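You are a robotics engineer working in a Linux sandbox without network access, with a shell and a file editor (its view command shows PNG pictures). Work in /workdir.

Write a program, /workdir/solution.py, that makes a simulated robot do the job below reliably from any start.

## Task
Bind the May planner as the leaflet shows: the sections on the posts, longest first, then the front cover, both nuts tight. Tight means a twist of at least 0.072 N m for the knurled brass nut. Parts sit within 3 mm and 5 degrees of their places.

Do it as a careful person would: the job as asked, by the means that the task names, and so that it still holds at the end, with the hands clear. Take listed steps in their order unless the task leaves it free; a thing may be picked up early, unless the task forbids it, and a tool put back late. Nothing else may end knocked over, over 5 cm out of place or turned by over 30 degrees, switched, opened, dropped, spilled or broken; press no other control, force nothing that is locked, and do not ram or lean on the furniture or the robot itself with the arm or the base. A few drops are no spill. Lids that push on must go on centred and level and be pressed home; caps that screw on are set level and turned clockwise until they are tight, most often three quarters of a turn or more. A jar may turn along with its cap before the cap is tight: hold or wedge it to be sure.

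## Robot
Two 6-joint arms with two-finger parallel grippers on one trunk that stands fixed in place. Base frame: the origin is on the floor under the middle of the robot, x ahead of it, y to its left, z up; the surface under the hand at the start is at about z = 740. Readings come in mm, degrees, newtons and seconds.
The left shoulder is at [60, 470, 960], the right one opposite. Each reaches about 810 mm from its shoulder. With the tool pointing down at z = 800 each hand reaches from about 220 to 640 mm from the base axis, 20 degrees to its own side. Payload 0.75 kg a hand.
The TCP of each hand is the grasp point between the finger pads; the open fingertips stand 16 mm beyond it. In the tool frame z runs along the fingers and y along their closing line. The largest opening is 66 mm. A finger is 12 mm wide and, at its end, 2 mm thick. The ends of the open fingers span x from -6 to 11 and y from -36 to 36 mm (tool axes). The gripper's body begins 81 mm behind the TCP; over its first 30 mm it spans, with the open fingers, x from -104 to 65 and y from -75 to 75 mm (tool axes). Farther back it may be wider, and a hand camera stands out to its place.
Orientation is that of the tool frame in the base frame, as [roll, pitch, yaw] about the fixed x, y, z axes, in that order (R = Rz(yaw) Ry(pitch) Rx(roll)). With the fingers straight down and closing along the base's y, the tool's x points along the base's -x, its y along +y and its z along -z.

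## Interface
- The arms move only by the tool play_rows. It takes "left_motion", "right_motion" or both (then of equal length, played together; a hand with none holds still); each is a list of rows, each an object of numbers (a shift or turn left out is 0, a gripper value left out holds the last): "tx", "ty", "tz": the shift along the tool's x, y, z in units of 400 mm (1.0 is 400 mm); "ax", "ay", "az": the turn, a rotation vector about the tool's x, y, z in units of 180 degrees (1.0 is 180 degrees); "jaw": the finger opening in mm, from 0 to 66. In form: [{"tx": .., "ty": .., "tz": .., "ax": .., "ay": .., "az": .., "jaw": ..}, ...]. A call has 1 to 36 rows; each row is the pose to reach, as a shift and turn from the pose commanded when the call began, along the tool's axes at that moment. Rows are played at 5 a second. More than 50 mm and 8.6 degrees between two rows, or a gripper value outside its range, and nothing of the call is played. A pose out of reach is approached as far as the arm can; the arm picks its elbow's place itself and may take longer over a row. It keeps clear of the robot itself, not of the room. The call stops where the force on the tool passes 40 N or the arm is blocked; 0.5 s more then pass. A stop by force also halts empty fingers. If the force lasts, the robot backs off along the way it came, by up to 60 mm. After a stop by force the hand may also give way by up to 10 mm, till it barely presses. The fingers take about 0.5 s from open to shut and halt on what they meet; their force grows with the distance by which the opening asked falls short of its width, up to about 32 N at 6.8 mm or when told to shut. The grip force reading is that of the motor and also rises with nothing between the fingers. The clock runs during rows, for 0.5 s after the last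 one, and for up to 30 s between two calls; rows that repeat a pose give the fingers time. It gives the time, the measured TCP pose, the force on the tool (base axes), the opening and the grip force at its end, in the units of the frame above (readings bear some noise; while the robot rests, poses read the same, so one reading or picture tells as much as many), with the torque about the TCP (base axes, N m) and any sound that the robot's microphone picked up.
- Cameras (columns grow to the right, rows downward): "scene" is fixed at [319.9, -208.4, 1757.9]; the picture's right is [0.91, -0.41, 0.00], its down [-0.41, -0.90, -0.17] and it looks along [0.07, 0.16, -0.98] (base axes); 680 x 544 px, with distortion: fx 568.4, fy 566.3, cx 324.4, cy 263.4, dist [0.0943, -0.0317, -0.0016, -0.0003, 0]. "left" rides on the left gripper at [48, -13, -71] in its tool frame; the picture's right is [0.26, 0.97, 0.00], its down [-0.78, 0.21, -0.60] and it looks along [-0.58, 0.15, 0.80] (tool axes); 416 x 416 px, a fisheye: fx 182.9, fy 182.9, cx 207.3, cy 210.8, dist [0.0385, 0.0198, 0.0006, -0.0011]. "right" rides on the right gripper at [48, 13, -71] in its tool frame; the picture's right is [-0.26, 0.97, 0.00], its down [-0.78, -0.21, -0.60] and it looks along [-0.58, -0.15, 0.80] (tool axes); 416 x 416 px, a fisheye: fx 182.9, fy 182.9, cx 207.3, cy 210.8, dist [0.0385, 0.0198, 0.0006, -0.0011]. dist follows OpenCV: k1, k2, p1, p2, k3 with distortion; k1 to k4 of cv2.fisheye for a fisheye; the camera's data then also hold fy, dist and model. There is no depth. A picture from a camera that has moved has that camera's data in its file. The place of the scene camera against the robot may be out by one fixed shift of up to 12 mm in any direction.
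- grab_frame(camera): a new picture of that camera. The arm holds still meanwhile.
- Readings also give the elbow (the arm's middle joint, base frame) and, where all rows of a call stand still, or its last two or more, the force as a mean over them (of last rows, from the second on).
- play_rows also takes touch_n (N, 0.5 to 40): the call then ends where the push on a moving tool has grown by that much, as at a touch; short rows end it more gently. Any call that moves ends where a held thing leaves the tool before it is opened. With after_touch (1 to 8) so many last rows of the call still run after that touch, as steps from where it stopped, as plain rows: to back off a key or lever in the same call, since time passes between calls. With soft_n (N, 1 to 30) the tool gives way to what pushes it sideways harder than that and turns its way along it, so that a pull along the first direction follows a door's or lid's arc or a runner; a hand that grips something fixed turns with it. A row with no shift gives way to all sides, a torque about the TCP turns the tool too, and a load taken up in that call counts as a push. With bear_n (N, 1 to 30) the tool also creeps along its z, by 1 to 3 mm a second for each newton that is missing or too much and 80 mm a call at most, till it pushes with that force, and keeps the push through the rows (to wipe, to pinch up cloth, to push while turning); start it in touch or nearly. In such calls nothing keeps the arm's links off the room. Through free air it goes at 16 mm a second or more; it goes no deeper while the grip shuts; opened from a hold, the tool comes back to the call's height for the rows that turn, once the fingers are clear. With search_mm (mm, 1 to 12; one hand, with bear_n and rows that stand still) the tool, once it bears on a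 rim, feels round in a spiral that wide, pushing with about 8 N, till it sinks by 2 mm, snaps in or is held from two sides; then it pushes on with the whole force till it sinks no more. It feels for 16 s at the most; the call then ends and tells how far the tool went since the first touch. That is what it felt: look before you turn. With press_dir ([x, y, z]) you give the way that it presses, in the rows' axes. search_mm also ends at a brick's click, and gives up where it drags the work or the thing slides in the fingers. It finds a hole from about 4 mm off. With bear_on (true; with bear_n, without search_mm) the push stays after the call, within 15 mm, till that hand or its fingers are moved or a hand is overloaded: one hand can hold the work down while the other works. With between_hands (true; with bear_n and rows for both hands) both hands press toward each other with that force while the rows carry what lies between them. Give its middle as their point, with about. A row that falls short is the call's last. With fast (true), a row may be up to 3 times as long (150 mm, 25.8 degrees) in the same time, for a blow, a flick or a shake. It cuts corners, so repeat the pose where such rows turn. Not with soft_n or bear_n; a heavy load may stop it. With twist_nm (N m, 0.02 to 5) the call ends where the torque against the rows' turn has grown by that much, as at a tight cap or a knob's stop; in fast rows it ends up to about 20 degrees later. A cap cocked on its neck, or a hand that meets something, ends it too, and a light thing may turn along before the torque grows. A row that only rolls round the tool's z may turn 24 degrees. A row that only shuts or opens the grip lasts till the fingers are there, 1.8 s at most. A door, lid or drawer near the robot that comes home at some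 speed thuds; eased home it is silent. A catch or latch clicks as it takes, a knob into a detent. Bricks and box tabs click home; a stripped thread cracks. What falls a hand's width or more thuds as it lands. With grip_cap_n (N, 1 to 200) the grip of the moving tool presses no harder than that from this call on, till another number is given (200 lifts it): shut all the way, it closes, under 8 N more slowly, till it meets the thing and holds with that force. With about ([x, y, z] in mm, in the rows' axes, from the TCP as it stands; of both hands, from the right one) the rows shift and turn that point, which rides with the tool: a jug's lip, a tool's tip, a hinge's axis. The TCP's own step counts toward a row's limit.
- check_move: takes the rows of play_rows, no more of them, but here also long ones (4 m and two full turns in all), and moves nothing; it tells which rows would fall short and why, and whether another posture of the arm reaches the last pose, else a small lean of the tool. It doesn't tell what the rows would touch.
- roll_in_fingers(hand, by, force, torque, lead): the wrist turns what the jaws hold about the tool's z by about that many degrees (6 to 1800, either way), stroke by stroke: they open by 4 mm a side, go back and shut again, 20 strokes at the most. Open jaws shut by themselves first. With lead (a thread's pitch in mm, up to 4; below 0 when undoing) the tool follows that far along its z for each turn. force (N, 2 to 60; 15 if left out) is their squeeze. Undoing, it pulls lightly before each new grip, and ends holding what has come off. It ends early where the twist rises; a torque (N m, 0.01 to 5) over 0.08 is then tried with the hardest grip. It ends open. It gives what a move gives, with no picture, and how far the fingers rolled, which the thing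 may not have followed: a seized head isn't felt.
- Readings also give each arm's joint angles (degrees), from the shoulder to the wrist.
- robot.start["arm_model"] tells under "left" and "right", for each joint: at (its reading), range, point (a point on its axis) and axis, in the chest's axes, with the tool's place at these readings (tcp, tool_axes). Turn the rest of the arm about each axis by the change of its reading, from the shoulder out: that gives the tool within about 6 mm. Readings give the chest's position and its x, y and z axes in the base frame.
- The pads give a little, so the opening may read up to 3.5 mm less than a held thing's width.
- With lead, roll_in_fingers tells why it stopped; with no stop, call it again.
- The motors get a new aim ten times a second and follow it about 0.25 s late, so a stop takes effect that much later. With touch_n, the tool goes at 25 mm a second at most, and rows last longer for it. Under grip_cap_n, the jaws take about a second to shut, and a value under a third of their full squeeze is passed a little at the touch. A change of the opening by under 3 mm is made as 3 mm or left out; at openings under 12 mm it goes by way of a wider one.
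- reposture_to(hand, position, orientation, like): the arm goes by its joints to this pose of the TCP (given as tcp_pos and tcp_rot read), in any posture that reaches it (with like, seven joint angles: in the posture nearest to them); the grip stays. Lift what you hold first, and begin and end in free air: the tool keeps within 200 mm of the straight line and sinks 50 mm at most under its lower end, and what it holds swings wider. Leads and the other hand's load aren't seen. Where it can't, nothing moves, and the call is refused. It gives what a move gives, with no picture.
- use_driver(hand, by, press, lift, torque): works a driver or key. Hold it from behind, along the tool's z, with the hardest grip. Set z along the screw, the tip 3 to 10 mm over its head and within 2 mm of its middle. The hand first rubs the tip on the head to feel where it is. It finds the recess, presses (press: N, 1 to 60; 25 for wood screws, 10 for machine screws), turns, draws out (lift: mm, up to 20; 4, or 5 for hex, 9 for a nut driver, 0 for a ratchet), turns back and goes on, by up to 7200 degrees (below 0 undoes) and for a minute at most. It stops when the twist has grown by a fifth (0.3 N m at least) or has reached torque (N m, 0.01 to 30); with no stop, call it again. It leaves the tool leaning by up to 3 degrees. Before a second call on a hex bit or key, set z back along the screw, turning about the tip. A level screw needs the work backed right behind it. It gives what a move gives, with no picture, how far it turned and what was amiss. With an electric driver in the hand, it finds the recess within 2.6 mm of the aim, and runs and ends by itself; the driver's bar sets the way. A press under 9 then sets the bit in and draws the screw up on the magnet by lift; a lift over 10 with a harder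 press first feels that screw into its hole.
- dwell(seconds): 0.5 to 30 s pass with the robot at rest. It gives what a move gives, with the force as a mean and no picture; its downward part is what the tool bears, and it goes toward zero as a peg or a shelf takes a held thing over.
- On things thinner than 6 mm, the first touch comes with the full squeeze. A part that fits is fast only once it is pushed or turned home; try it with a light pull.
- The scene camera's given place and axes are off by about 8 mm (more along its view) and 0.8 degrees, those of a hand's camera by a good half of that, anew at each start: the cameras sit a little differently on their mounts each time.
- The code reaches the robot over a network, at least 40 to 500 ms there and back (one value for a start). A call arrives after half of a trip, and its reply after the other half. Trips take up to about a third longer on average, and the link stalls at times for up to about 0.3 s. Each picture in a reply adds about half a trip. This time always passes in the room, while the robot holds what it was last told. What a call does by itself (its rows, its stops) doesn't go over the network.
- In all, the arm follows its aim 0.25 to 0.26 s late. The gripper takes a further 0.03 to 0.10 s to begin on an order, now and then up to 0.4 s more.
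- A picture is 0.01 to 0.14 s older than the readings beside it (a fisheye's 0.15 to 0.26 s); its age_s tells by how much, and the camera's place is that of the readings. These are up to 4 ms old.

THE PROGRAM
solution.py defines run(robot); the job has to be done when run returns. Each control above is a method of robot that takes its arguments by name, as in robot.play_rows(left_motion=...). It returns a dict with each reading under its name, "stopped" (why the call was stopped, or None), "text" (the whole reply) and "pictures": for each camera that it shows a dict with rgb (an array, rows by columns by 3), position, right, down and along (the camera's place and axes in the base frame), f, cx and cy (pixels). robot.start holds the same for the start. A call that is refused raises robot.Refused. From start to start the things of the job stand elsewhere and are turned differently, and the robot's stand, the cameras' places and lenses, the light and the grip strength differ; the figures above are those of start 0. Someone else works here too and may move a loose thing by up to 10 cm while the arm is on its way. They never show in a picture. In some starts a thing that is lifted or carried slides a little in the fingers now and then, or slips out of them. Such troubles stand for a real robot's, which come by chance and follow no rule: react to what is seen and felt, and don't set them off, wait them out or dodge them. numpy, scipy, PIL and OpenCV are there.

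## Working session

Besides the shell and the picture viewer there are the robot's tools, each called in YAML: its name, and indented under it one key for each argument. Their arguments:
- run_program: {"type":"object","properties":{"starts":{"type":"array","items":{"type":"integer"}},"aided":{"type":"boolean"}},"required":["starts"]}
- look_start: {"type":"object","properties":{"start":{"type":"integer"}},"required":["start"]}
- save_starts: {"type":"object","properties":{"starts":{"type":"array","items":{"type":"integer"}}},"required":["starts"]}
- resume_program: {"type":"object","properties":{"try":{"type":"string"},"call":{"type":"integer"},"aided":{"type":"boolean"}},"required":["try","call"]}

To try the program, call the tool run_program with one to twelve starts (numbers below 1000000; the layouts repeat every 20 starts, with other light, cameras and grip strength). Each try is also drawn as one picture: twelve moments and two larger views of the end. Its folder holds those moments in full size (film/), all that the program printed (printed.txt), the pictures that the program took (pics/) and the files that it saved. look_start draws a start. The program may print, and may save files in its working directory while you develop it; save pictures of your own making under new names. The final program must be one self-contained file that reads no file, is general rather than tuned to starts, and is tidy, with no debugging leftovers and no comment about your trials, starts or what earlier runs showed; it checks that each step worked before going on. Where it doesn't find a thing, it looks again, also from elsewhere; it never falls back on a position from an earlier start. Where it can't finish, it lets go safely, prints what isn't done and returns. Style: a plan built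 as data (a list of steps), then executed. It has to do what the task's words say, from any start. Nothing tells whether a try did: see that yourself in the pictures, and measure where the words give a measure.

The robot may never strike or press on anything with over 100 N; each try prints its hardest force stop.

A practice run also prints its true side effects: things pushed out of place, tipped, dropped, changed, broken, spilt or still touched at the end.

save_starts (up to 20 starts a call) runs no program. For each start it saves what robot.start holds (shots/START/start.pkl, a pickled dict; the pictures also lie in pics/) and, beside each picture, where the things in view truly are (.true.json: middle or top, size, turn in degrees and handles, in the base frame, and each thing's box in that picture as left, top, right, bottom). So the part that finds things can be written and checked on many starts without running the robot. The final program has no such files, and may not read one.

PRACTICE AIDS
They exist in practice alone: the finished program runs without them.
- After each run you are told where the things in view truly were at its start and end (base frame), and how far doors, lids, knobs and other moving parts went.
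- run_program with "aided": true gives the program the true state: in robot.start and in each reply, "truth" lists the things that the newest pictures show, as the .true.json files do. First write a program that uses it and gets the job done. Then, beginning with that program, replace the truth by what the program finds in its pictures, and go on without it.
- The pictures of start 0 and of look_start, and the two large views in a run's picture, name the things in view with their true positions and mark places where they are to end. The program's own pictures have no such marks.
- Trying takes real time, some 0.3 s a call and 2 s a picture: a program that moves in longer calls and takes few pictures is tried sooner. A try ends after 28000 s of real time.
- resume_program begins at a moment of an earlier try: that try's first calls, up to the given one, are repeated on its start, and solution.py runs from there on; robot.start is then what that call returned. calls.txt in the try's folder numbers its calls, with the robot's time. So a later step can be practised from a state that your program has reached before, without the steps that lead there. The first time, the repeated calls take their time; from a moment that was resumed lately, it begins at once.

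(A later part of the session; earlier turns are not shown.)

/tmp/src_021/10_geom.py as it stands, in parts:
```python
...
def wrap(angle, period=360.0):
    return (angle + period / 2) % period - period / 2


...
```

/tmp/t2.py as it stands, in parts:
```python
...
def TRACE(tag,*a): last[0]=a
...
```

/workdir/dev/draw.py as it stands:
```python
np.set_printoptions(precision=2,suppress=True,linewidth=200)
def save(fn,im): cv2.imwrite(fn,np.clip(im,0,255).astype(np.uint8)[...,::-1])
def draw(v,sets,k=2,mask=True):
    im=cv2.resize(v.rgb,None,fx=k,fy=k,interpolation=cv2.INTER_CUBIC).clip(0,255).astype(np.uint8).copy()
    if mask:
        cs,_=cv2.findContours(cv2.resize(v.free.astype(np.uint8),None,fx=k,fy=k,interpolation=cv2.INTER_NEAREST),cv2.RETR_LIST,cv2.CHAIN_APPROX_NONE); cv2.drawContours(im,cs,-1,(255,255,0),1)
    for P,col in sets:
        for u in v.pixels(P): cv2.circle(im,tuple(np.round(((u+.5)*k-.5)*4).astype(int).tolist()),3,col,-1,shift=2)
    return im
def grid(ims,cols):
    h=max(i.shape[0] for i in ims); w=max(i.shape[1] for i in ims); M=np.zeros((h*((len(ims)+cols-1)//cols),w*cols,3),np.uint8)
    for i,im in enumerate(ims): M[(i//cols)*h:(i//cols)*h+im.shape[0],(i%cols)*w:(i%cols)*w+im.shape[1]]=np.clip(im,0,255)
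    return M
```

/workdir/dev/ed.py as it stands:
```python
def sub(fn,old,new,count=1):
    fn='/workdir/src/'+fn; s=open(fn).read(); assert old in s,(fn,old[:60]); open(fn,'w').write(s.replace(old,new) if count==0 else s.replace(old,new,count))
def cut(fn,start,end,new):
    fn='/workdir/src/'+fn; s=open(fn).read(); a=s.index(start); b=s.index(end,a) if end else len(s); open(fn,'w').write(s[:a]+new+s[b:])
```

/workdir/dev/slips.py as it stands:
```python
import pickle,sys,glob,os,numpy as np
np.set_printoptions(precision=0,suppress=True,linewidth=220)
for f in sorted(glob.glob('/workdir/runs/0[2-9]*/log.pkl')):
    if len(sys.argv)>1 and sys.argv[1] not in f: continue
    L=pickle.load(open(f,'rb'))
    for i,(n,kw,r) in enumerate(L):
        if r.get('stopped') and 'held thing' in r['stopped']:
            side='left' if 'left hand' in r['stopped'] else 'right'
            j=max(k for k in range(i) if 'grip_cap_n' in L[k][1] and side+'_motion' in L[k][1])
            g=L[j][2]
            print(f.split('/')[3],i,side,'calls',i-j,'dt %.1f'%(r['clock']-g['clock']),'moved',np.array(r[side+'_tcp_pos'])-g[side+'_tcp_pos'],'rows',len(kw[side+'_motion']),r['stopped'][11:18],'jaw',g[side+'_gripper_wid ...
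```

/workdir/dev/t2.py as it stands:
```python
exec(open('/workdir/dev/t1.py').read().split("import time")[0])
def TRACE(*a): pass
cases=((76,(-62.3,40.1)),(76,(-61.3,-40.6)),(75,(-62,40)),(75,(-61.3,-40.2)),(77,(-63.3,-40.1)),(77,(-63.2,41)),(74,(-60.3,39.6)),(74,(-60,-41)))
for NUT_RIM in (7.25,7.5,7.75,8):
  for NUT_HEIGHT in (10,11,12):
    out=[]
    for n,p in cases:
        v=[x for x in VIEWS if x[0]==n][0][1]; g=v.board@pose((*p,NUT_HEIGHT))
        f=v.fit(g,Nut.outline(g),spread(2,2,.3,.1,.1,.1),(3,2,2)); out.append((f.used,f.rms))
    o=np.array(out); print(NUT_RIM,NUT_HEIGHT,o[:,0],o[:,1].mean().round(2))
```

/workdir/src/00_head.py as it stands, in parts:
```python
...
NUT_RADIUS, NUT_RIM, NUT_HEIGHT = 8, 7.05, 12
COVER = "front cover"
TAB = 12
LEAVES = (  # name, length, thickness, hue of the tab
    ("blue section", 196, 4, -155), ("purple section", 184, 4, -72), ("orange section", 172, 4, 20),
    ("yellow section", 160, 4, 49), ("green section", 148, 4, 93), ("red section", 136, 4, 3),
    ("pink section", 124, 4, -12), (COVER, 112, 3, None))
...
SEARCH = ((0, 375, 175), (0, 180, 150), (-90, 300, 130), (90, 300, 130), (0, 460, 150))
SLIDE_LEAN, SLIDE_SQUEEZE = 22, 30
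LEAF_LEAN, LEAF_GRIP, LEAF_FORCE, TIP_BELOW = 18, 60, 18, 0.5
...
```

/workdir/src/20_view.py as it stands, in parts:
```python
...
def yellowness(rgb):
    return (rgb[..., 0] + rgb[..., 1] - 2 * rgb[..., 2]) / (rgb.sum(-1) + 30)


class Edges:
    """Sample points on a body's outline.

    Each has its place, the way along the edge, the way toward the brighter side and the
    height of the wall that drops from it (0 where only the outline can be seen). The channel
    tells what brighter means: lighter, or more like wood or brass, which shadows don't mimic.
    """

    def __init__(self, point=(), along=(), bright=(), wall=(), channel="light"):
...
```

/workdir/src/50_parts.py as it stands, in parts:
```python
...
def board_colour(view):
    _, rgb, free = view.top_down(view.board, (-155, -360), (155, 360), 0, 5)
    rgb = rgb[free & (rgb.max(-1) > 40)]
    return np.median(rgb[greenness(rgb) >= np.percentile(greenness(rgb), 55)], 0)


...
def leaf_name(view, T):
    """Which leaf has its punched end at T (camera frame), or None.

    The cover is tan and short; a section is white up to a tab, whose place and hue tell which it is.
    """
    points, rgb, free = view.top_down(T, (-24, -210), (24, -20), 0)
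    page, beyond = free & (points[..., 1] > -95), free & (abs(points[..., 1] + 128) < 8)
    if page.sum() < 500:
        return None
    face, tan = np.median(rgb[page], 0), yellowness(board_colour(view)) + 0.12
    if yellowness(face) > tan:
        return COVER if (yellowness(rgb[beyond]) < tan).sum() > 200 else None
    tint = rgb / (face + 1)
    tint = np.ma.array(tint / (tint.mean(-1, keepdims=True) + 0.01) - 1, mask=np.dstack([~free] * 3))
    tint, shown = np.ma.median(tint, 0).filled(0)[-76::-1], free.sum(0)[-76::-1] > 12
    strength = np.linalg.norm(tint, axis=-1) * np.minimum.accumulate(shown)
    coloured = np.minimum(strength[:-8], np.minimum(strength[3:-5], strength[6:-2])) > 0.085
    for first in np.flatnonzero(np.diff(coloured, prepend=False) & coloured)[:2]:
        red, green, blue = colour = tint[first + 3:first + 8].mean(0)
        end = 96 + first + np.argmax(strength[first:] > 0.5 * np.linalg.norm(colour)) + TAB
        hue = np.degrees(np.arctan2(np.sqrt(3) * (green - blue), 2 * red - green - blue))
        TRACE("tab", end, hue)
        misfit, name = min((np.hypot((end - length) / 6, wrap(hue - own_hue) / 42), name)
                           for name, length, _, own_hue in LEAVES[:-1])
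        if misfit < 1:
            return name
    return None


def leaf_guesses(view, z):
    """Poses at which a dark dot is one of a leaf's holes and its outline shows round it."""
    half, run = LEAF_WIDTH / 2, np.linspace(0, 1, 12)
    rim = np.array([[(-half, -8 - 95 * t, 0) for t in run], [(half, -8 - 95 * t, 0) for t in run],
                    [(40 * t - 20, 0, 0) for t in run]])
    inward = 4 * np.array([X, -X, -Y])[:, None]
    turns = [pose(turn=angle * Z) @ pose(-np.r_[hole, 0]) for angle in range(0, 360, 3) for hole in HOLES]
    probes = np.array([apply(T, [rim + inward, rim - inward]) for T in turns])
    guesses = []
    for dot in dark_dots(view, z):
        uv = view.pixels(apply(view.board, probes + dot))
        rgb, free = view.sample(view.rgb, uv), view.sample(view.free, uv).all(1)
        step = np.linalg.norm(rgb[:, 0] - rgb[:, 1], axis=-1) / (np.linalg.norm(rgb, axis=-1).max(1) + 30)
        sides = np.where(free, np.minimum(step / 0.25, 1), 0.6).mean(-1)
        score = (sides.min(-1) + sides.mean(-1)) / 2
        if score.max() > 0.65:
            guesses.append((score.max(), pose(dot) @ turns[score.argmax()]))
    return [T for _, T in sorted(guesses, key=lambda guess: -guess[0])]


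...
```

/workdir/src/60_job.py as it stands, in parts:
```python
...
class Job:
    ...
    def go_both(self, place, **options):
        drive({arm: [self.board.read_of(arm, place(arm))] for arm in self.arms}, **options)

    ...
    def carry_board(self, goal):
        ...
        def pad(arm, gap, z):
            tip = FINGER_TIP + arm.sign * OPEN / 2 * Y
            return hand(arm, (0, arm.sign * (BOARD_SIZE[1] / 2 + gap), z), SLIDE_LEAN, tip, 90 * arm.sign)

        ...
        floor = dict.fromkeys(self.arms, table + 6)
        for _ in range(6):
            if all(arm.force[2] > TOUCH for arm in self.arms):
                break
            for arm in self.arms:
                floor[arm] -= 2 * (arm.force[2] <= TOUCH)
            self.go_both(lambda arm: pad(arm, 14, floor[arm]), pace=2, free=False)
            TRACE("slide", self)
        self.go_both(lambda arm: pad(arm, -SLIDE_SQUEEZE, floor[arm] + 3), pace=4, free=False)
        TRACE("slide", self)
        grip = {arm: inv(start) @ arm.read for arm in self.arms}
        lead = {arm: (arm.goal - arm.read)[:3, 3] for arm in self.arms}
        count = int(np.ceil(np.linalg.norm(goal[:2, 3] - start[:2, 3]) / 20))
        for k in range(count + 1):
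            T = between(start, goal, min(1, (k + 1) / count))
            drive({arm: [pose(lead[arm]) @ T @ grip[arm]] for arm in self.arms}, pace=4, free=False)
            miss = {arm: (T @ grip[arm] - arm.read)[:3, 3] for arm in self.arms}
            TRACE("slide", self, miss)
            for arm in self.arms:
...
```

```bash
cd /workdir && cat dev/build.py dev/trace.py dev/lib.py dev/ed.py dev/views.py; ls dev runs | head -120
```

```text
# usage: build.py [final | RUN NCALLS [experiment.py]]
import sys,glob,re,os
src=''.join(open(f).read() for f in sorted(glob.glob('/workdir/src/*.py')))
if len(sys.argv)>1 and sys.argv[1]=='final':
    src=''.join(l for l in src.splitlines(True) if not l.strip().startswith('TRACE('))
else:
    snap=f'/workdir/runs/{sys.argv[1]}/snap_{sys.argv[2]}.pkl' if len(sys.argv)>2 else None
    assert not snap or os.path.exists(snap),snap
    src+='\nnp.set_printoptions(precision=2,suppress=True,linewidth=200)\nSNAP=%r\n'%(snap,)+open('/workdir/dev/trace.py').read()
    if len(sys.argv)>3: src+='\n'+open(sys.argv[3]).read()
compile(src,'solution.py','exec'); open('/workdir/solution.py','w').write(src)

import pickle, os, time, traceback
DBG=open(os.environ.get('DBG','dbg.txt'),'w'); SHOTS=[] if os.environ.get('DBG') else __import__('collections').deque(maxlen=0); STATE={'calls':0,'pics':0}
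def P(*a):
    print(f"[{STATE['calls']}/{STATE['pics']}]",*a,file=DBG); DBG.flush()
def delta(A,B,pivot=(0,0,0)): return six(inv(A@pose(pivot))@B@pose(pivot))
def TRACE(tag,*a):
    if tag=='track':
        arm,view,fit,edges,hid=a; t0=inv(view.board)@inv(arm.mount); t1=inv(fit.T)@inv(arm.mount)
        P(tag,arm.side,f'{fit.used}/{fit.seen} {fit.rms:.2f} at',t1[:3,3].round(0),'inn',np.r_[t1[:3,3]-t0[:3,3],turn_of(t1@inv(t0))].round(1),'sig',fit.sigma[:3].round(1))
        e=edges.moved(fit.T); SHOTS.append((tag,STATE['pics'],view,e.point[view.visible(e.point,hid)]))
    elif tag in('leaf','held','seated','nutfit'):
        arm,view,fit,edges,hid,guess=a
        P(tag,arm.side,f'{fit.used}/{fit.seen} {fit.rms:.2f} inn',delta(guess,fit.T,(0,-51,0) if tag!='nutfit' else (0,0,0)).round(1),'sig',fit.sigma.round(1))
        e=edges.moved(fit.T); SHOTS.append((tag,STATE['pics'],view,e.point[view.visible(e.point,hid)]))
    elif tag=='head':
        if os.environ.get('V'): P(tag,f'{a[0].used}/{a[0].seen}',six(a[1]).round(0),a[2])
    elif tag=='miss':
        arm,A,B=a; P(tag,(A[:3,3]-B[:3,3]).round(1),turn_of(A@inv(B)).round(1),'z %.1f'%A[2,3],'F',arm.force)
    elif tag=='lower':
        arm,miss,yaw,push,lag=a; P('  low',miss.round(1),'yaw %.2f push %.1f lag %.1f'%(yaw,push,lag))
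    elif tag=='holes': P(tag,a[0].round(1).ravel(),'push %.1f'%a[1])
    elif tag=='step': P(tag,*a); snap(); STATE['done']+=1
    elif tag=='board': P(tag,six(a[0]).round(1))
    elif tag=='mount': P(tag,a[0].side,a[1].used,'%.2f'%a[1].rms,inv(a[1].T)[:3,3])
    elif tag=='slide': P(tag,*[f'{arm.read[:3,3].round(1)} F{arm.force.round(0)} '+(str(a[1][arm].round(1)) if len(a)>1 else '') for arm in a[0].arms])
    elif tag=='grip': P(tag,a[0].jaw,six(inv(a[1])).round(1))
    else: P(tag,*a)

class Packer(pickle.Pickler):
    def persistent_id(s,o):
        if isinstance(o,Recorder): return 'robot'
        if isinstance(o,type) and globals().get(o.__name__) is o and o.__name__[0].isupper() and o.__name__ not in('Rotation','ConvexHull'): return o.__name__
class Unpacker(pickle.Unpickler):
    def persistent_load(s,k): return STATE['robot'] if k=='robot' else globals()[k]
def snap():
    with open(STATE.get('dir','.')+f"/snap_{STATE['calls']}.pkl",'wb') as f:
        Packer(f).dump((STATE['done'],STATE['calls'],STATE['pics'],STATE['job'].__dict__))
_init=Job.__init__
def _keep(self,robot):
    STATE['job']=self; _init(self,robot)
    if STATE.get('snap'):
        done,STATE['calls'],STATE['pics'],d=Unpacker(open(STATE['snap'],'rb')).load()
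        for old,new in zip(d['arms'],self.arms):
            for k,v in new.__dict__.items(): old.__dict__.setdefault(k,v)
        for n,old in d['leaves'].items():
            for k,v in self.leaves[n].__dict__.items():
                if k!='T': setattr(old,k,v)
        d['board'].edges=self.board.edges
        self.__dict__.update(d); STATE['done']=done; del PLAN[:done]
        if globals().get('experiment'): PLAN[:]=[('experiment',experiment)]; globals()['ATTEMPTS']=1
Job.__init__=_keep
class Recorder:
    def __init__(s,robot,past=(),snap=None):
        s.robot=robot; s.past=list(past); s.log=[]
        if s.past: _,kw,s.start=s.past.pop(0); snap=kw.get('snap')
        elif snap: s.start=load_log(os.path.dirname(snap)+'/log.pkl')[0][2]
        else: s.start=robot.start
        STATE.update(snap=snap,robot=s,done=0)
        s.log.append(('start',{'snap':snap},pack(s.start))); s.Refused=getattr(robot,'Refused',RuntimeError)
    def __getattr__(s,name):
        def call(**kw):
            if s.past:
                n,_,r=s.past.pop(0)
                if n!=name: raise SystemExit(f'replay diverged: {n} vs {name}')
            elif s.robot is None: raise SystemExit('replay over')
            else: r=getattr(s.robot,name)(**kw)
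            STATE['calls']+=1; STATE['pics']+=name=='grab_frame'
            s.log.append((name,kw,pack(r)))
            for l in r['text'].split('\n'):
                if any(w in l for w in('sound','heard','micro')): P('SOUND',l)
            return r
        return call
    def dump(s): pickle.dump(s.log,open('log.pkl','wb'))
def pack(r):
    r=dict(r); r['pictures']={c:dict(p,rgb=cv2.imencode('.png',p['rgb'])[1]) for c,p in r.get('pictures',{}).items() if c!='scene'}; return r
def load_log(fn):
    L=pickle.load(open(fn,'rb'))
    for n,kw,r in L:
        for p in r['pictures'].values(): p['rgb']=cv2.imdecode(p['rgb'],1)
    return L
_run=run
def run(robot):
    rec=Recorder(robot,snap=SNAP)
    try: _run(rec); snap()
    except Exception: P(traceback.format_exc()); print(traceback.format_exc()[-400:])
    finally: rec.dump()
import glob,pickle,os,sys,json
for _f in sorted(glob.glob('/workdir/src/*.py')): exec(compile(open(_f).read(),_f,'exec'))
exec(open('/workdir/dev/draw.py').read())
def TRACE(*a): pass
def load_views(run):
    V=pickle.load(open(f'/tmp/views/{run}.pkl','rb'))
    return V
def mkview(e):
    v=View(dict(e['raw'],rgb=cv2.imdecode(e['raw']['rgb'],1))); v.free=np.unpackbits(e['free'])[:416*416].reshape(416,416)>0; v.board=e['board']; return v
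RUNS=[os.path.basename(f)[:-4] for f in sorted(glob.glob('/tmp/views/*.pkl'))]
def sub(fn,old,new,count=1):
    fn='/workdir/src/'+fn; s=open(fn).read(); assert old in s,(fn,old[:60]); open(fn,'w').write(s.replace(old,new) if count==0 else s.replace(old,new,count))
def cut(fn,start,end,new):
    fn='/workdir/src/'+fn; s=open(fn).read(); a=s.index(start); b=s.index(end,a) if end else len(s); open(fn,'w').write(s[:a]+new+s[b:])
# dumps the views of a run with their board poses: views.py RUN -> /tmp/views/RUN.pkl
import os,sys; name=sys.argv[1]; os.environ['DBG']=f'/tmp/views/{name}.txt'
exec(compile(open(f'/workdir/runs/{name}/solution.py').read(),'solution','exec'),globals())
SHOTS=__import__('collections').deque(maxlen=0); OUT={}; _T=TRACE; LAST={}
_vi=View.__init__
def vi(self,p): _vi(self,p); self.raw=dict(p,rgb=cv2.imencode('.png',p['rgb'])[1])
View.__init__=vi
def TRACE(tag,*a):
    _T(tag,*a)
    if tag in('track','leaf','held','seated','nutfit'):
        arm,view,fit=a[:3]; job=STATE['job']
        e=OUT.setdefault(STATE['pics'] if tag!='track' else STATE['pics'],{}) if False else OUT.setdefault(id(view.raw),dict(raw=view.raw,n=STATE['pics'],side=arm.side,free=np.packbits(view.free),fits=[],board=view.board,leaves={k:l.T for k,l in job.leaves.items()},stack=[l.name for l in job.stack],mount=arm.mount,jaw=arm.jaw,step=STATE['done']))
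        e['fits'].append((tag,fit.T,fit.used,fit.seen,len(a[3])))
        if tag=='track' and fit.used>=35 and fit.share>0.5: e['board']=fit.T
os.makedirs(f'/tmp/views/s_{name}',exist_ok=True); STATE['dir']=f'/tmp/views/s_{name}'
try: _run(Recorder(None,load_log(f'/workdir/runs/{name}/log.pkl')))
except SystemExit as e: print(e)
pickle.dump(list(OUT.values()),open(f'/tmp/views/{name}.pkl','wb'))
dev:
base0.py
build.py
calls.py
draw.py
e1.py
e2.py
e3.py
e4.py
e5.py
e6.py
e7.py
e8.py
ed.py
kin0.py
leads.py
lib.py
mont.py
nuts_014_start0.pkl
nuts_015_start0.pkl
nuts_016_start0.pkl
nuts_017_start0.pkl
nuts_018_start0.pkl
nuts_019_start7.pkl
pp.py
replay.py
slips.py
strokes.py
t1.py
t2.py
t_nut.py
tilts.py
trace.py
views.py
vis0.py

runs:
003_start4
004_start4
005_start0
005_start10
005_start6
005_start8
005_start9
006_start0
006_start6
006_start8
007_start0
007_start2
007_start7
008_start0
009_start0
010_start0
011_start0
012_start0
013_start0
014_start0
015_start0
016_start0
017_start0
018_start0
019_start1
019_start18
019_start4
019_start7
020_start1
020_start10
020_start11
020_start18
020_start2
020_start3
020_start4
020_start5
020_start6
020_start7
020_start8
020_start9
021_start1
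021_start11
021_start18
021_start3
021_start6
021_start7
021_start8
021_start9
022_start9
023_start20
023_start23
023_start26
023_start27
023_start29
023_start32
023_start33
023_start34
023_start35
023_start36
023_start37
023_start39
```

```bash
cd /workdir && cat dev/replay.py; cat /tmp/t2.py /tmp/t5.py /tmp/t7.py; ls /tmp/views | head -80; du -sh /workdir/runs /tmp/views; df -h /workdir /tmp
```

```text
# usage: replay.py RUN [pics cols scale]: replays offline with the run's own solution.py (env NEW=1: with src), writes /tmp/dbg.txt and /tmp/m.png
import os,sys; os.environ['DBG']='/tmp/dbg.txt'
def boot(name):
    if os.environ.get('NEW'):
        exec(open('/workdir/dev/lib.py').read(),globals()); exec(compile(open('/workdir/dev/trace.py').read(),'trace','exec'),globals())
        if os.environ.get('EXP'): exec(open(os.environ['EXP']).read(),globals())
    else:
        exec(compile(open(f'/workdir/runs/{name}/solution.py').read(),'solution','exec'),globals()); exec(open('/workdir/dev/draw.py').read(),globals())
    np.set_printoptions(precision=2,suppress=True,linewidth=200)
def replay(name):
    os.makedirs('/tmp/snaps',exist_ok=True); STATE['dir']='/tmp/snaps'
    try: _run(Recorder(None,load_log(f'/workdir/runs/{name}/log.pkl'))); snap()
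    except SystemExit as e: P(e)
def show(pics,cols=4,k=1,out='/tmp/m.png'):
    ims=[]
    for n in pics:
        sh=[s for s in SHOTS if s[1]==n]
        if not sh: continue
        im=draw(sh[0][2],[(s[3],(255,0,0) if s[0]=='track' else (0,0,255)) for s in sh],k,False); cv2.putText(im,str(n),(5,20),0,.7,(255,255,255),2); ims.append(im)
    save(out,grid(ims,cols))
if __name__=='__main__':
    if os.path.exists('/tmp/m.png'): os.remove('/tmp/m.png')
    boot(sys.argv[1]); replay(sys.argv[1])
    if len(sys.argv)>2: show(eval(sys.argv[2]),int(sys.argv[3]),int(sys.argv[4]))
exec(open('/workdir/dev/lib.py').read())
np.set_printoptions(precision=2,suppress=True,linewidth=200)
D={n:[] for n,*_ in LEAVES}; last=[None]
def TRACE(tag,*a): last[0]=a
head=Leaf("",300,4).edges; head=head[head.point[:,1]>-108]; head.channel="grey"
for run_ in RUNS:
    V=load_views(run_); ref=dict([e for e in V if e['step']==4][0]['leaves']); first=5 if run_[:3]=='020' else 4
    cases=[]
    for e in [e for e in V if e['step']==3][-2:]:
        for name,T in ref.items():
            if T is not None and (e['side']=='left')==(T[1,3]>0): cases.append((e,name,e['board']@T,'far'))
    for e in V:
        for tag,T,u,s,n in e['fits']:
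            if tag in('leaf','held') and u>0.7*s and first<=e['step']<first+8: cases.append((e,LEAVES[e['step']-first][0],T,tag))
    for e,name,T,kind in cases:
        if kind=='held': continue
        v=mkview(e); fit=v.fit(T,head,spread(3,3,4,1,1,3),(6,4,3,2),pivot=(0,-50,0)); last[0]=None
        got=leaf_name(v,fit.T)
        if got!=name: print(run_,e['n'],e['side'],kind,name,'->',got,last[0])
        if last[0]: D[name].append(last[0])
for n,L,*_ in LEAVES[:-1]: print(n,L,np.percentile(D[n],(0,3,50,97,100),axis=0).T.ravel())
exec(open('/workdir/dev/lib.py').read())
V=load_views('023_start35'); ims=[]
for e in V:
    if e['n']>=99 and e['side']=='left':
        v=mkview(e); 
        nf=[f for f in e['fits'] if f[0]=='nutfit']
        P=apply(nf[0][1],(0,0,-6)) if nf else apply(v.board,(-42,80,7))
        uv=v.pixels(P); d=np.linalg.norm(P); r=int(22*183/d)+6
        if not v.sample(v.free,uv[None])[0]: continue
        c=cv2.getRectSubPix(v.rgb,(2*r,2*r),tuple(map(float,uv))); c=cv2.resize(c,(300,300),interpolation=cv2.INTER_CUBIC).clip(0,255).astype(np.uint8).copy()
        eye=inv(v.board)[:3,3]-apply(inv(v.board),P)
        cv2.putText(c,f"{e['n']} {eye.round(0)}",(3,15),0,.5,(255,255,255)); ims.append(c)
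save('/tmp/m.png',grid(ims,6))
exec(open('/workdir/dev/lib.py').read())
ims=[]
for run_ in [r for r in RUNS if r[:3]=='023']:
  for e in load_views(run_):
    nf=[f for f in e['fits'] if f[0]=='nutfit']
    if nf and e['jaw']<20 and (any(f[0]=='track' for f in e['fits']) or (run_[-2:],e['n']) in (('33',125),('34',91))):
        v=mkview(e); T=nf[0][1]; uv=v.pixels(apply(T,(0,0,-6))); r=30
        c=cv2.getRectSubPix(v.rgb,(2*r,2*r),tuple(map(float,uv))); c=cv2.resize(c,(240,240),interpolation=cv2.INTER_CUBIC).clip(0,255).astype(np.uint8).copy()
        for p in v.pixels(apply(T,Nut.outline(T).point)): cv2.circle(c,tuple(np.round((p-uv+r)*4).astype(int).tolist()),1,(0,0,255),-1)
        cv2.putText(c,f"{run_[-2:]} {e['n']} {nf[0][2]} {(e['mount']@T)[0,3]:.1f}",(3,15),0,.5,(255,255,255)); ims.append(c)
save('/tmp/m.png',grid(ims,7))
020_start10.pkl
020_start10.txt
020_start2.pkl
020_start2.txt
020_start4.pkl
020_start4.txt
020_start5.pkl
020_start5.txt
020_start7.pkl
020_start7.txt
020_start8.pkl
020_start8.txt
020_start9.pkl
020_start9.txt
021_start1.pkl
021_start1.txt
021_start11.pkl
021_start11.txt
021_start18.pkl
021_start18.txt
021_start3.pkl
021_start3.txt
021_start6.pkl
021_start6.txt
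021_start7.pkl
021_start7.txt
021_start8.pkl
021_start8.txt
021_start9.pkl
021_start9.txt
023_start20.pkl
023_start20.txt
023_start23.pkl
023_start23.txt
023_start26.pkl
023_start26.txt
023_start27.pkl
023_start27.txt
023_start29.pkl
023_start29.txt
023_start32.pkl
023_start32.txt
023_start33.pkl
023_start33.txt
023_start34.pkl
023_start34.txt
023_start35.pkl
023_start35.txt
023_start36.pkl
023_start36.txt
023_start37.pkl
023_start37.txt
023_start39.pkl
023_start39.txt
s_020_start10
s_020_start2
s_020_start4
s_020_start5
s_020_start7
s_020_start8
s_020_start9
s_021_start1
s_021_start11
s_021_start18
s_021_start3
s_021_start6
s_021_start7
s_021_start8
s_021_start9
s_023_start20
s_023_start23
s_023_start26
s_023_start27
s_023_start29
s_023_start32
s_023_start33
s_023_start34
s_023_start35
s_023_start36
s_023_start37
2.4G	/workdir/runs
828M	/tmp/views
Filesystem      Size  Used Avail Use% Mounted on
/dev/vda        252G  4.8G   77G   6% /
/dev/vda        252G  4.8G   77G   6% /
```

```bash
cd /workdir && for r in runs/023_*; do echo $r; grep -n "slide \[" $r/dbg.txt | awk '{ $1=""; print }' | python -c "
import sys,re
L=[l for l in sys.stdin]
prev=None
for i,l in enumerate(L):
    n=l.count('[')
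    if n==6 and prev is not None and prev.count('[')==4: print('   ', re.findall(r'F\[.*?\]',L[i-2]), re.findall(r'F\[.*?\]',prev), re.findall(r'F\[.*?\]',l))
    prev=l
"; done; grep -n -B6 -A3 "SETBACK" runs/023_start32/dbg.txt | cut -c1-200 | head -50; python dev/slips.py
```

```text
runs/023_start20
    ['F[-5. 1. 6.]', 'F[-2. -1. 5.]'] ['F[-7. 12. 8.]', 'F[ -9. -17. 9.]'] ['F[ 4. 12. -2.]', 'F[ 5. -11. -5.]']
    ['F[-2. 3. 4.]', 'F[-2. -2. 8.]'] ['F[-10. 19. 14.]', 'F[ -4. -10. 0.]'] ['F[ 3. 6. -5.]', 'F[ -1. -17. 4.]']
    ['F[-3. 0. 7.]', 'F[-4. -3. 5.]'] ['F[-2. 17. 2.]', 'F[-11. -22. 16.]'] ['F[-2. 22. -6.]', 'F[ -6. -13. 9.]']
runs/023_start23
    ['F[-5. 2. 8.]', 'F[-1. -1. 5.]'] ['F[-9. 13. 8.]', 'F[ -7. -11. 4.]'] ['F[ 7. 9. -1.]', 'F[ 6. -8. -2.]']
    ['F[-3. 1. 8.]', 'F[-0. -1. 0.]'] ['F[-10. 17. 13.]', 'F[ -5. -15. -0.]'] ['F[ 7. 14. 0.]', 'F[ 5. -14. -4.]']
    ['F[-5. 5. 12.]', 'F[-2. -0. 7.]'] ['F[-12. 23. 20.]', 'F[ -7. -17. 5.]'] ['F[ 2. 11. -0.]', 'F[ -1. -20. -4.]']
    ['F[-2. 0. 6.]', 'F[-4. -2. 5.]'] ['F[-4. 21. 0.]', 'F[-10. -19. 14.]'] ['F[-4. 23. 3.]', 'F[ -7. -12. 4.]']
runs/023_start26
    ['F[-5. 4. 10.]', 'F[-3. -1. 6.]'] ['F[-12. 17. 13.]', 'F[ -6. -16. 12.]'] ['F[ 6. 16. -1.]', 'F[ 6. -13. -3.]']
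    ['F[-2. 3. 8.]', 'F[-3. -3. 6.]'] ['F[-10. 18. 14.]', 'F[ -5. -16. 0.]'] ['F[ 3. 9. -1.]', 'F[ 1. -18. -2.]']
    ['F[-3. 0. 5.]', 'F[-4. -2. 8.]'] ['F[-3. 14. 0.]', 'F[-13. -22. 19.]'] ['F[-1. 18. -5.]', 'F[ -4. -14. -3.]']
runs/023_start27
    ['F[-3. 1. 6.]', 'F[-4. -0. 5.]'] ['F[-11. 14. 7.]', 'F[ -1. -11. 1.]'] ['F[ 5. 8. -3.]', 'F[ 4. -11. -3.]']
    ['F[-3. 2. 7.]', 'F[-3. -1. 6.]'] ['F[-9. 18. 12.]', 'F[-10. -20. 9.]'] ['F[ 3. 11. -1.]', 'F[ 1. -23. 2.]']
    ['F[-3. 0. 7.]', 'F[-2. -2. 6.]'] ['F[-2. 14. 1.]', 'F[-10. -22. 19.]'] ['F[-7. 22. 2.]', 'F[ -8. -13. 13.]']
runs/023_start29
    ['F[-6. 2. 8.]', 'F[-3. -0. 8.]'] ['F[-7. 17. 11.]', 'F[ -9. -14. 12.]'] ['F[ 7. 14. -2.]', 'F[ 5. -11. -1.]']
    ['F[-5. 3. 7.]', 'F[-2. -0. 6.]'] ['F[-10. 21. 14.]', 'F[ -8. -19. 6.]'] ['F[ 2. 13. -3.]', 'F[ -2. -21. -4.]']
    ['F[-5. 2. 11.]', 'F[-5. -2. 8.]'] ['F[-3. 16. 3.]', 'F[-12. -23. 21.]'] ['F[-8. 24. 9.]', 'F[ -5. -13. 6.]']
runs/023_start32
    ['F[-4. 2. 6.]', 'F[-5. -1. 7.]'] ['F[-10. 17. 11.]', 'F[ -7. -18. 9.]'] ['F[ 6. 14. -3.]', 'F[ 5. -13. -3.]']
    ['F[-1. -0. 6.]', 'F[-5. -1. 10.]'] ['F[-9. 20. 12.]', 'F[ -9. -19. 9.]'] ['F[ 3. 12. -0.]', 'F[ -0. -22. -2.]']
    ['F[-1. 1. 8.]', 'F[ 0. -2. 7.]'] ['F[-3. 18. 1.]', 'F[-12. -22. 19.]'] ['F[-2. 20. -8.]', 'F[ -4. -16. 2.]']
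runs/023_start33
    ['F[-6. 4. 8.]', 'F[-4. -1. 8.]'] ['F[-9. 18. 10.]', 'F[ -9. -15. 11.]'] ['F[ 6. 15. -1.]', 'F[ 5. -11. -2.]']
    ['F[-3. 3. 6.]', 'F[-5. 0. 8.]'] ['F[-11. 20. 15.]', 'F[ -4. -17. 1.]'] ['F[ 2. 10. -2.]', 'F[ 2. -19. -3.]']
    ['F[-1. 0. 6.]', 'F[-6. -5. 9.]'] ['F[-1. 17. -1.]', 'F[-10. -19. 16.]'] ['F[-4. 19. -2.]', 'F[ -2. -13. -3.]']
runs/023_start34
    ['F[-3. 2. 6.]', 'F[-4. -0. 10.]'] ['F[-10. 17. 12.]', 'F[ -8. -16. 8.]'] ['F[ 6. 14. -3.]', 'F[ 5. -11. -1.]']
    ['F[-4. 1. 8.]', 'F[-6. -2. 15.]'] ['F[-12. 22. 18.]', 'F[-10. -21. 8.]'] ['F[ 3. 12. -3.]', 'F[ -3. -22. 4.]']
    ['F[-1. 2. 8.]', 'F[-4. -2. 5.]'] ['F[-4. 21. 4.]', 'F[-10. -20. 13.]'] ['F[-3. 24. 1.]', 'F[ -3. -14. 0.]']
runs/023_start35
    ['F[-1. 1. 5.]', 'F[-6. -1. 10.]'] ['F[-8. 12. 7.]', 'F[ -6. -10. 7.]'] ['F[ 6. 10. -2.]', 'F[ 7. -9. -2.]']
    ['F[-4. 2. 7.]', 'F[-2. 1. 6.]'] ['F[-8. 16. 12.]', 'F[ -3. -15. -1.]'] ['F[ 6. 12. -0.]', 'F[ 5. -14. -4.]']
    ['F[-2. 3. 7.]', 'F[-5. 0. 6.]'] ['F[-7. 17. 10.]', 'F[ -4. -14. -1.]'] ['F[ 4. 9. -2.]', 'F[ 1. -18. -2.]']
runs/023_start36
    ['F[-7. 4. 8.]', 'F[-2. -2. 7.]'] ['F[-10. 17. 13.]', 'F[ -3. -15. 4.]'] ['F[ 5. 10. -0.]', 'F[ 5. -17. -2.]']
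runs/023_start37
    ['F[-4. 3. 7.]', 'F[-3. -0. 7.]'] ['F[-10. 17. 12.]', 'F[ -2. -16. 2.]'] ['F[ 4. 10. -1.]', 'F[ 5. -18. -8.]']
runs/023_start39
    ['F[-6. 3. 7.]', 'F[-3. -2. 6.]'] ['F[-7. 13. 6.]', 'F[ -7. -14. 9.]'] ['F[ 6. 12. -2.]', 'F[ 5. -10. -3.]']
    ['F[-2. 1. 9.]', 'F[-4. -2. 5.]'] ['F[-9. 18. 13.]', 'F[ -5. -17. 2.]'] ['F[ 2. 10. -3.]', 'F[ -1. -19. -1.]']
    ['F[-2. -0. 6.]', 'F[-4. -2. 7.]'] ['F[-2. 12. 1.]', 'F[-12. -21. 18.]'] ['F[-6. 21. 7.]', 'F[ -6. -10. 8.]']
416-[399/84] seated left 97/146 0.15 inn [-0.4  0.3  0.4 -0.4  0.5  0.7] sig [0.  0.2 0.2 0.2 0.4 0.1]
417-[402/84] step bring the posts within upright reach
418-[406/84] slide [399.9 320.4 769.7] F[-2. -0.  0.]  [ 398.3 -397.3  770. ] F[-2.  0.  1.] 
419-[407/84] slide [400.1 320.3 769.4] F[-3.  1.  2.]  [ 399.3 -396.8  767.7] F[-2. -0.  0.] 
420-[408/84] slide [400.4 320.4 769.3] F[-5.  3.  9.]  [ 399.7 -396.6  767.2] F[-3. -2.  3.] 
421-[409/84] slide [400.5 320.4 769.2] F[-5.  2. 10.]  [ 399.9 -396.6  767. ] F[-5. -3. 11.] 
422:[410/84] SETBACK stopped in row 12 (left hand): the force on the tool passed its limit at 40 N (the readings are from after the stop); the commanded pose is now the measured one
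423-[425/86] track left 131/152 0.18 at [  3. 368. 177.] inn [4.5 2.1 1.8 0.2 0.  0. ] sig [0.5 0.3 0.2]
424-[425/86] track right 122/140 0.10 at [   1. -379.  176.] inn [ 3.6  3.5  1.9 -0.3  0.1 -0.2] sig [0.6 0.3 0.2]
425-[425/86] board [396.  -32.8 747.1   0.    0.    0.1]
--
612-[773/102] tight [ 0.05 -0.03  0.02  0.01  0.03  0.03  0.06] [ 0.03  0.03  0.02 -0.03 -0.01 -0.    0.04  0.    0.02  0.02  0.01  0.05  0.03  0.02 -0.    0.04  0.04  0.03  0.02  0.05  0.03  0.03  0.
613-  0.06  0.06  0.13  0.1   0.13  0.1   0.19  0.17] [14.6, 14.6, 14.6, 14.6, 14.5, 14.5, 14.5, 14.5, 14.5, 14.5, 14.5, 14.5, 14.5, 14.5, 14.5, 14.5, 14.5, 14.5, 14.5, 14.5, 14.5, 14.5, 14.5, 14.5, 1
614-[779/102] step slide the board back to its place
615-[783/102] slide [397.7 437.9 769.5] F[-3. -1.  4.]  [ 395.6 -282.6  769.1] F[-1. -1.  0.] 
616-[784/102] slide [398.  438.1 769.3] F[-6.  0. 11.]  [ 395.4 -282.5  767.9] F[-2. -2.  4.] 
617-[785/102] slide [398.1 438.1 769.3] F[-6. -0. 11.]  [ 395.5 -282.6  767.8] F[-6. -4. 13.] 
618:[786/102] SETBACK stopped in row 12 (right hand): the force on the tool passed its limit at 41 N (the readings are from after the stop); the commanded pose is now the measured one
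619-[798/104] track left 125/144 0.15 at [  1. 379. 172.] inn [-6.1 -4.4  1.6 -0.  -0.   0.2] sig [0.5 0.3 0.2]
620-[798/104] track right 120/136 0.11 at [  -1. -373.  173.] inn [-3.9 -4.7  2.1  0.1 -0.2  0.2] sig [0.6 0.3 0.2]
621-[798/104] board [395.   74.5 747.2   0.    0.   -0.2]
020_start7 182 left calls 2 dt 1.8 moved [-0.  1. 12.] rows 7 row 1 ( jaw 54.1 45.0 []
020_start7 205 left calls 2 dt 2.8 moved [-0. -0. 66.] rows 7 row 6 ( jaw 54.1 45.2 []
020_start8 58 left calls 3 dt 5.6 moved [ 31. -92.  66.] rows 19 row 6 ( jaw 54.2 45.4 []
020_start9 55 left calls 2 dt 2.7 moved [ 0.  0. 66.] rows 6 row 5 ( jaw 54.2 45.0 []
020_start9 179 right calls 2 dt 2.8 moved [-2. -2. 66.] rows 6 row 5 ( jaw 54.1 45.0 []
021_start1 823 left calls 55 dt 63.8 moved [-1. -2.  6.] rows 3 row 1 ( jaw 14.2 0.0 []
021_start3 146 right calls 2 dt 3.3 moved [-2. -3. 63.] rows 6 row 5 ( jaw 54.2 45.2 []
021_start7 200 left calls 3 dt 6.2 moved [ -66. -167.   74.] rows 17 row 11  jaw 54.1 44.7 []
023_start26 574 left calls 60 dt 70.7 moved [ 6. 11. -1.] rows 3 row 3 ( jaw 15.0 0.0 []
023_start33 281 right calls 3 dt 10.0 moved [-127.  285.   74.] rows 34 row 29  jaw 54.2 44.5 []
023_start33 692 left calls 53 dt 63.2 moved [ 2. 10. -3.] rows 3 row 3 ( jaw 14.8 0.0 []
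023_start35 159 right calls 2 dt 2.1 moved [-0. -1. 19.] rows 6 row 1 ( jaw 54.2 45.5 []
023_start35 607 left calls 3 dt 3.1 moved [-2.  1. 72.] rows 7 row 7 ( jaw 14.3 7.3 []
023_start36 306 right calls 3 dt 7.2 moved [  2. 259.  64.] rows 26 row 17  jaw 54.0 44.8 []
023_start36 375 left calls 3 dt 8.9 moved [   6. -206.   66.] rows 25 row 23  jaw 54.0 44.8 []
```

```bash
cd /workdir && cp -r src /tmp/src_023 && cat > /tmp/e.py <<'EOF'
exec(open('/workdir/dev/ed.py').read())
# pale tab
sub('50_parts.py','''    The cover is tan and short; a section is white up to a tab, whose place and hue tell which it is.
''','''    The cover is tan and short; a section is white up to a tab, whose place and hue tell which it is.
    Bright light can wash out the palest tab, so that the first colour is the board's.
''')
cut('50_parts.py','''    face, tan = np.median''','''def leaf_guesses''','''    face, board = np.median(rgb[page], 0), board_colour(view)
    tan = yellowness(board) + 0.12
    if yellowness(face) > tan:
        return COVER if (yellowness(rgb[beyond]) < tan).sum() > 200 else None
    tabs = [(name, length - TAB, own) for name, length, _, own in LEAVES if name != COVER]
    tabs += [(name, start + TAB, hue(board / face)) for name, start, _ in tabs if name == PALEST]
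    tint = rgb / (face + 1)
    tint = np.ma.array(tint / (tint.mean(-1, keepdims=True) + 0.01) - 1, mask=np.dstack([~free] * 3))
    tint, shown = np.ma.median(tint, 0).filled(0)[-76::-1], free.sum(0)[-76::-1] > 12
    strength = np.linalg.norm(tint, axis=-1) * np.minimum.accumulate(shown)
    coloured = np.minimum(strength[:-8], np.minimum(strength[3:-5], strength[6:-2])) > 0.085
    for first in np.flatnonzero(np.diff(coloured, prepend=False) & coloured)[:2]:
        colour = tint[first + 3:first + 8].mean(0)
        white = 96 + first + np.argmax(strength[first:] > 0.5 * np.linalg.norm(colour))
        TRACE("tab", white + TAB, hue(colour))
        misfit, name = min((np.hypot((white - start) / 6, wrap(hue(colour) - own) / 42), name)
                           for name, start, own in tabs)
        if misfit < 1:
            return name
    return None


''')
sub('20_view.py','''class Edges:''','''def hue(rgb):
    red, green, blue = rgb
    return np.degrees(np.arctan2(np.sqrt(3) * (green - blue), 2 * red - green - blue))


class Edges:''')
sub('00_head.py','''COVER = "front cover"
''','''COVER, PALEST = "front cover", "pink section"
''')
# squeeze
sub('60_job.py','''        self.go_both(lambda arm: pad(arm, -SLIDE_SQUEEZE, floor[arm] + 3), pace=4, free=False)
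        TRACE("slide", self)
''','''        for squeeze in SLIDE_SQUEEZES:
            for arm in self.arms:
                floor[arm] += np.clip(arm.force[2] / 3, 0, 3)
            self.go_both(lambda arm: pad(arm, -squeeze, floor[arm]), pace=4, free=False)
            TRACE("slide", self)
            if self.left.force[1] - self.right.force[1] > 2 * SLIDE_FORCE:
                break
''')
sub('00_head.py','SLIDE_LEAN, SLIDE_SQUEEZE = 22, 30','SLIDE_LEAN, SLIDE_SQUEEZES, SLIDE_FORCE = 22, (12, 22, 30), 15')
EOF
python /tmp/e.py && time python /tmp/t2.py
```

```text
020_start9 16 left leaf blue section -> None None
021_start11 30 right leaf orange section -> None (np.int64(117), np.float64(2.3060969190019156))
021_start18 16 left leaf blue section -> None None
021_start3 14 left leaf blue section -> None None
021_start9 14 left leaf blue section -> None None
023_start20 14 left leaf blue section -> None None
023_start26 14 left leaf blue section -> None None
023_start29 14 left leaf blue section -> None None
023_start34 14 left leaf blue section -> None None
023_start35 16 left leaf blue section -> None None
023_start39 14 left leaf blue section -> None None
blue section 196 [ 194.    195.    196.    196.    196.   -157.21 -156.88 -155.44 -150.7  -149.21]
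purple section 184 [183.   183.   184.   186.   186.   -95.96 -80.38 -66.39 -54.91 -52.05]
orange section 172 [117.   171.   172.   173.   174.     2.31  18.37  20.98  25.58  40.9 ]
yellow section 160 [160.   160.   160.   161.   161.    42.45  42.82  44.45  54.96  58.61]
green section 148 [148.   148.   148.   148.69 149.    77.93  81.8   90.66 103.95 107.17]
red section 136 [135.   136.   137.   138.   139.    -2.11  -1.69   3.73   4.42   4.66]
pink section 124 [124.   124.   124.   125.   126.   -31.66 -21.72  -2.24  -0.3   -0.04]
real	0m20.178s
user	0m19.590s
sys	0m0.332s
```

```bash
cd /workdir && cat dev/draw.py; python /tmp/t5.py
```

```text
np.set_printoptions(precision=2,suppress=True,linewidth=200)
def save(fn,im): cv2.imwrite(fn,np.clip(im,0,255).astype(np.uint8)[...,::-1])
def draw(v,sets,k=2,mask=True):
    im=cv2.resize(v.rgb,None,fx=k,fy=k,interpolation=cv2.INTER_CUBIC).clip(0,255).astype(np.uint8).copy()
    if mask:
        cs,_=cv2.findContours(cv2.resize(v.free.astype(np.uint8),None,fx=k,fy=k,interpolation=cv2.INTER_NEAREST),cv2.RETR_LIST,cv2.CHAIN_APPROX_NONE); cv2.drawContours(im,cs,-1,(255,255,0),1)
    for P,col in sets:
        for u in v.pixels(P): cv2.circle(im,tuple(np.round(((u+.5)*k-.5)*4).astype(int).tolist()),3,col,-1,shift=2)
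    return im
def grid(ims,cols):
    h=max(i.shape[0] for i in ims); w=max(i.shape[1] for i in ims); M=np.zeros((h*((len(ims)+cols-1)//cols),w*cols,3),np.uint8)
    for i,im in enumerate(ims): M[(i//cols)*h:(i//cols)*h+im.shape[0],(i%cols)*w:(i%cols)*w+im.shape[1]]=np.clip(im,0,255)
    return M
```

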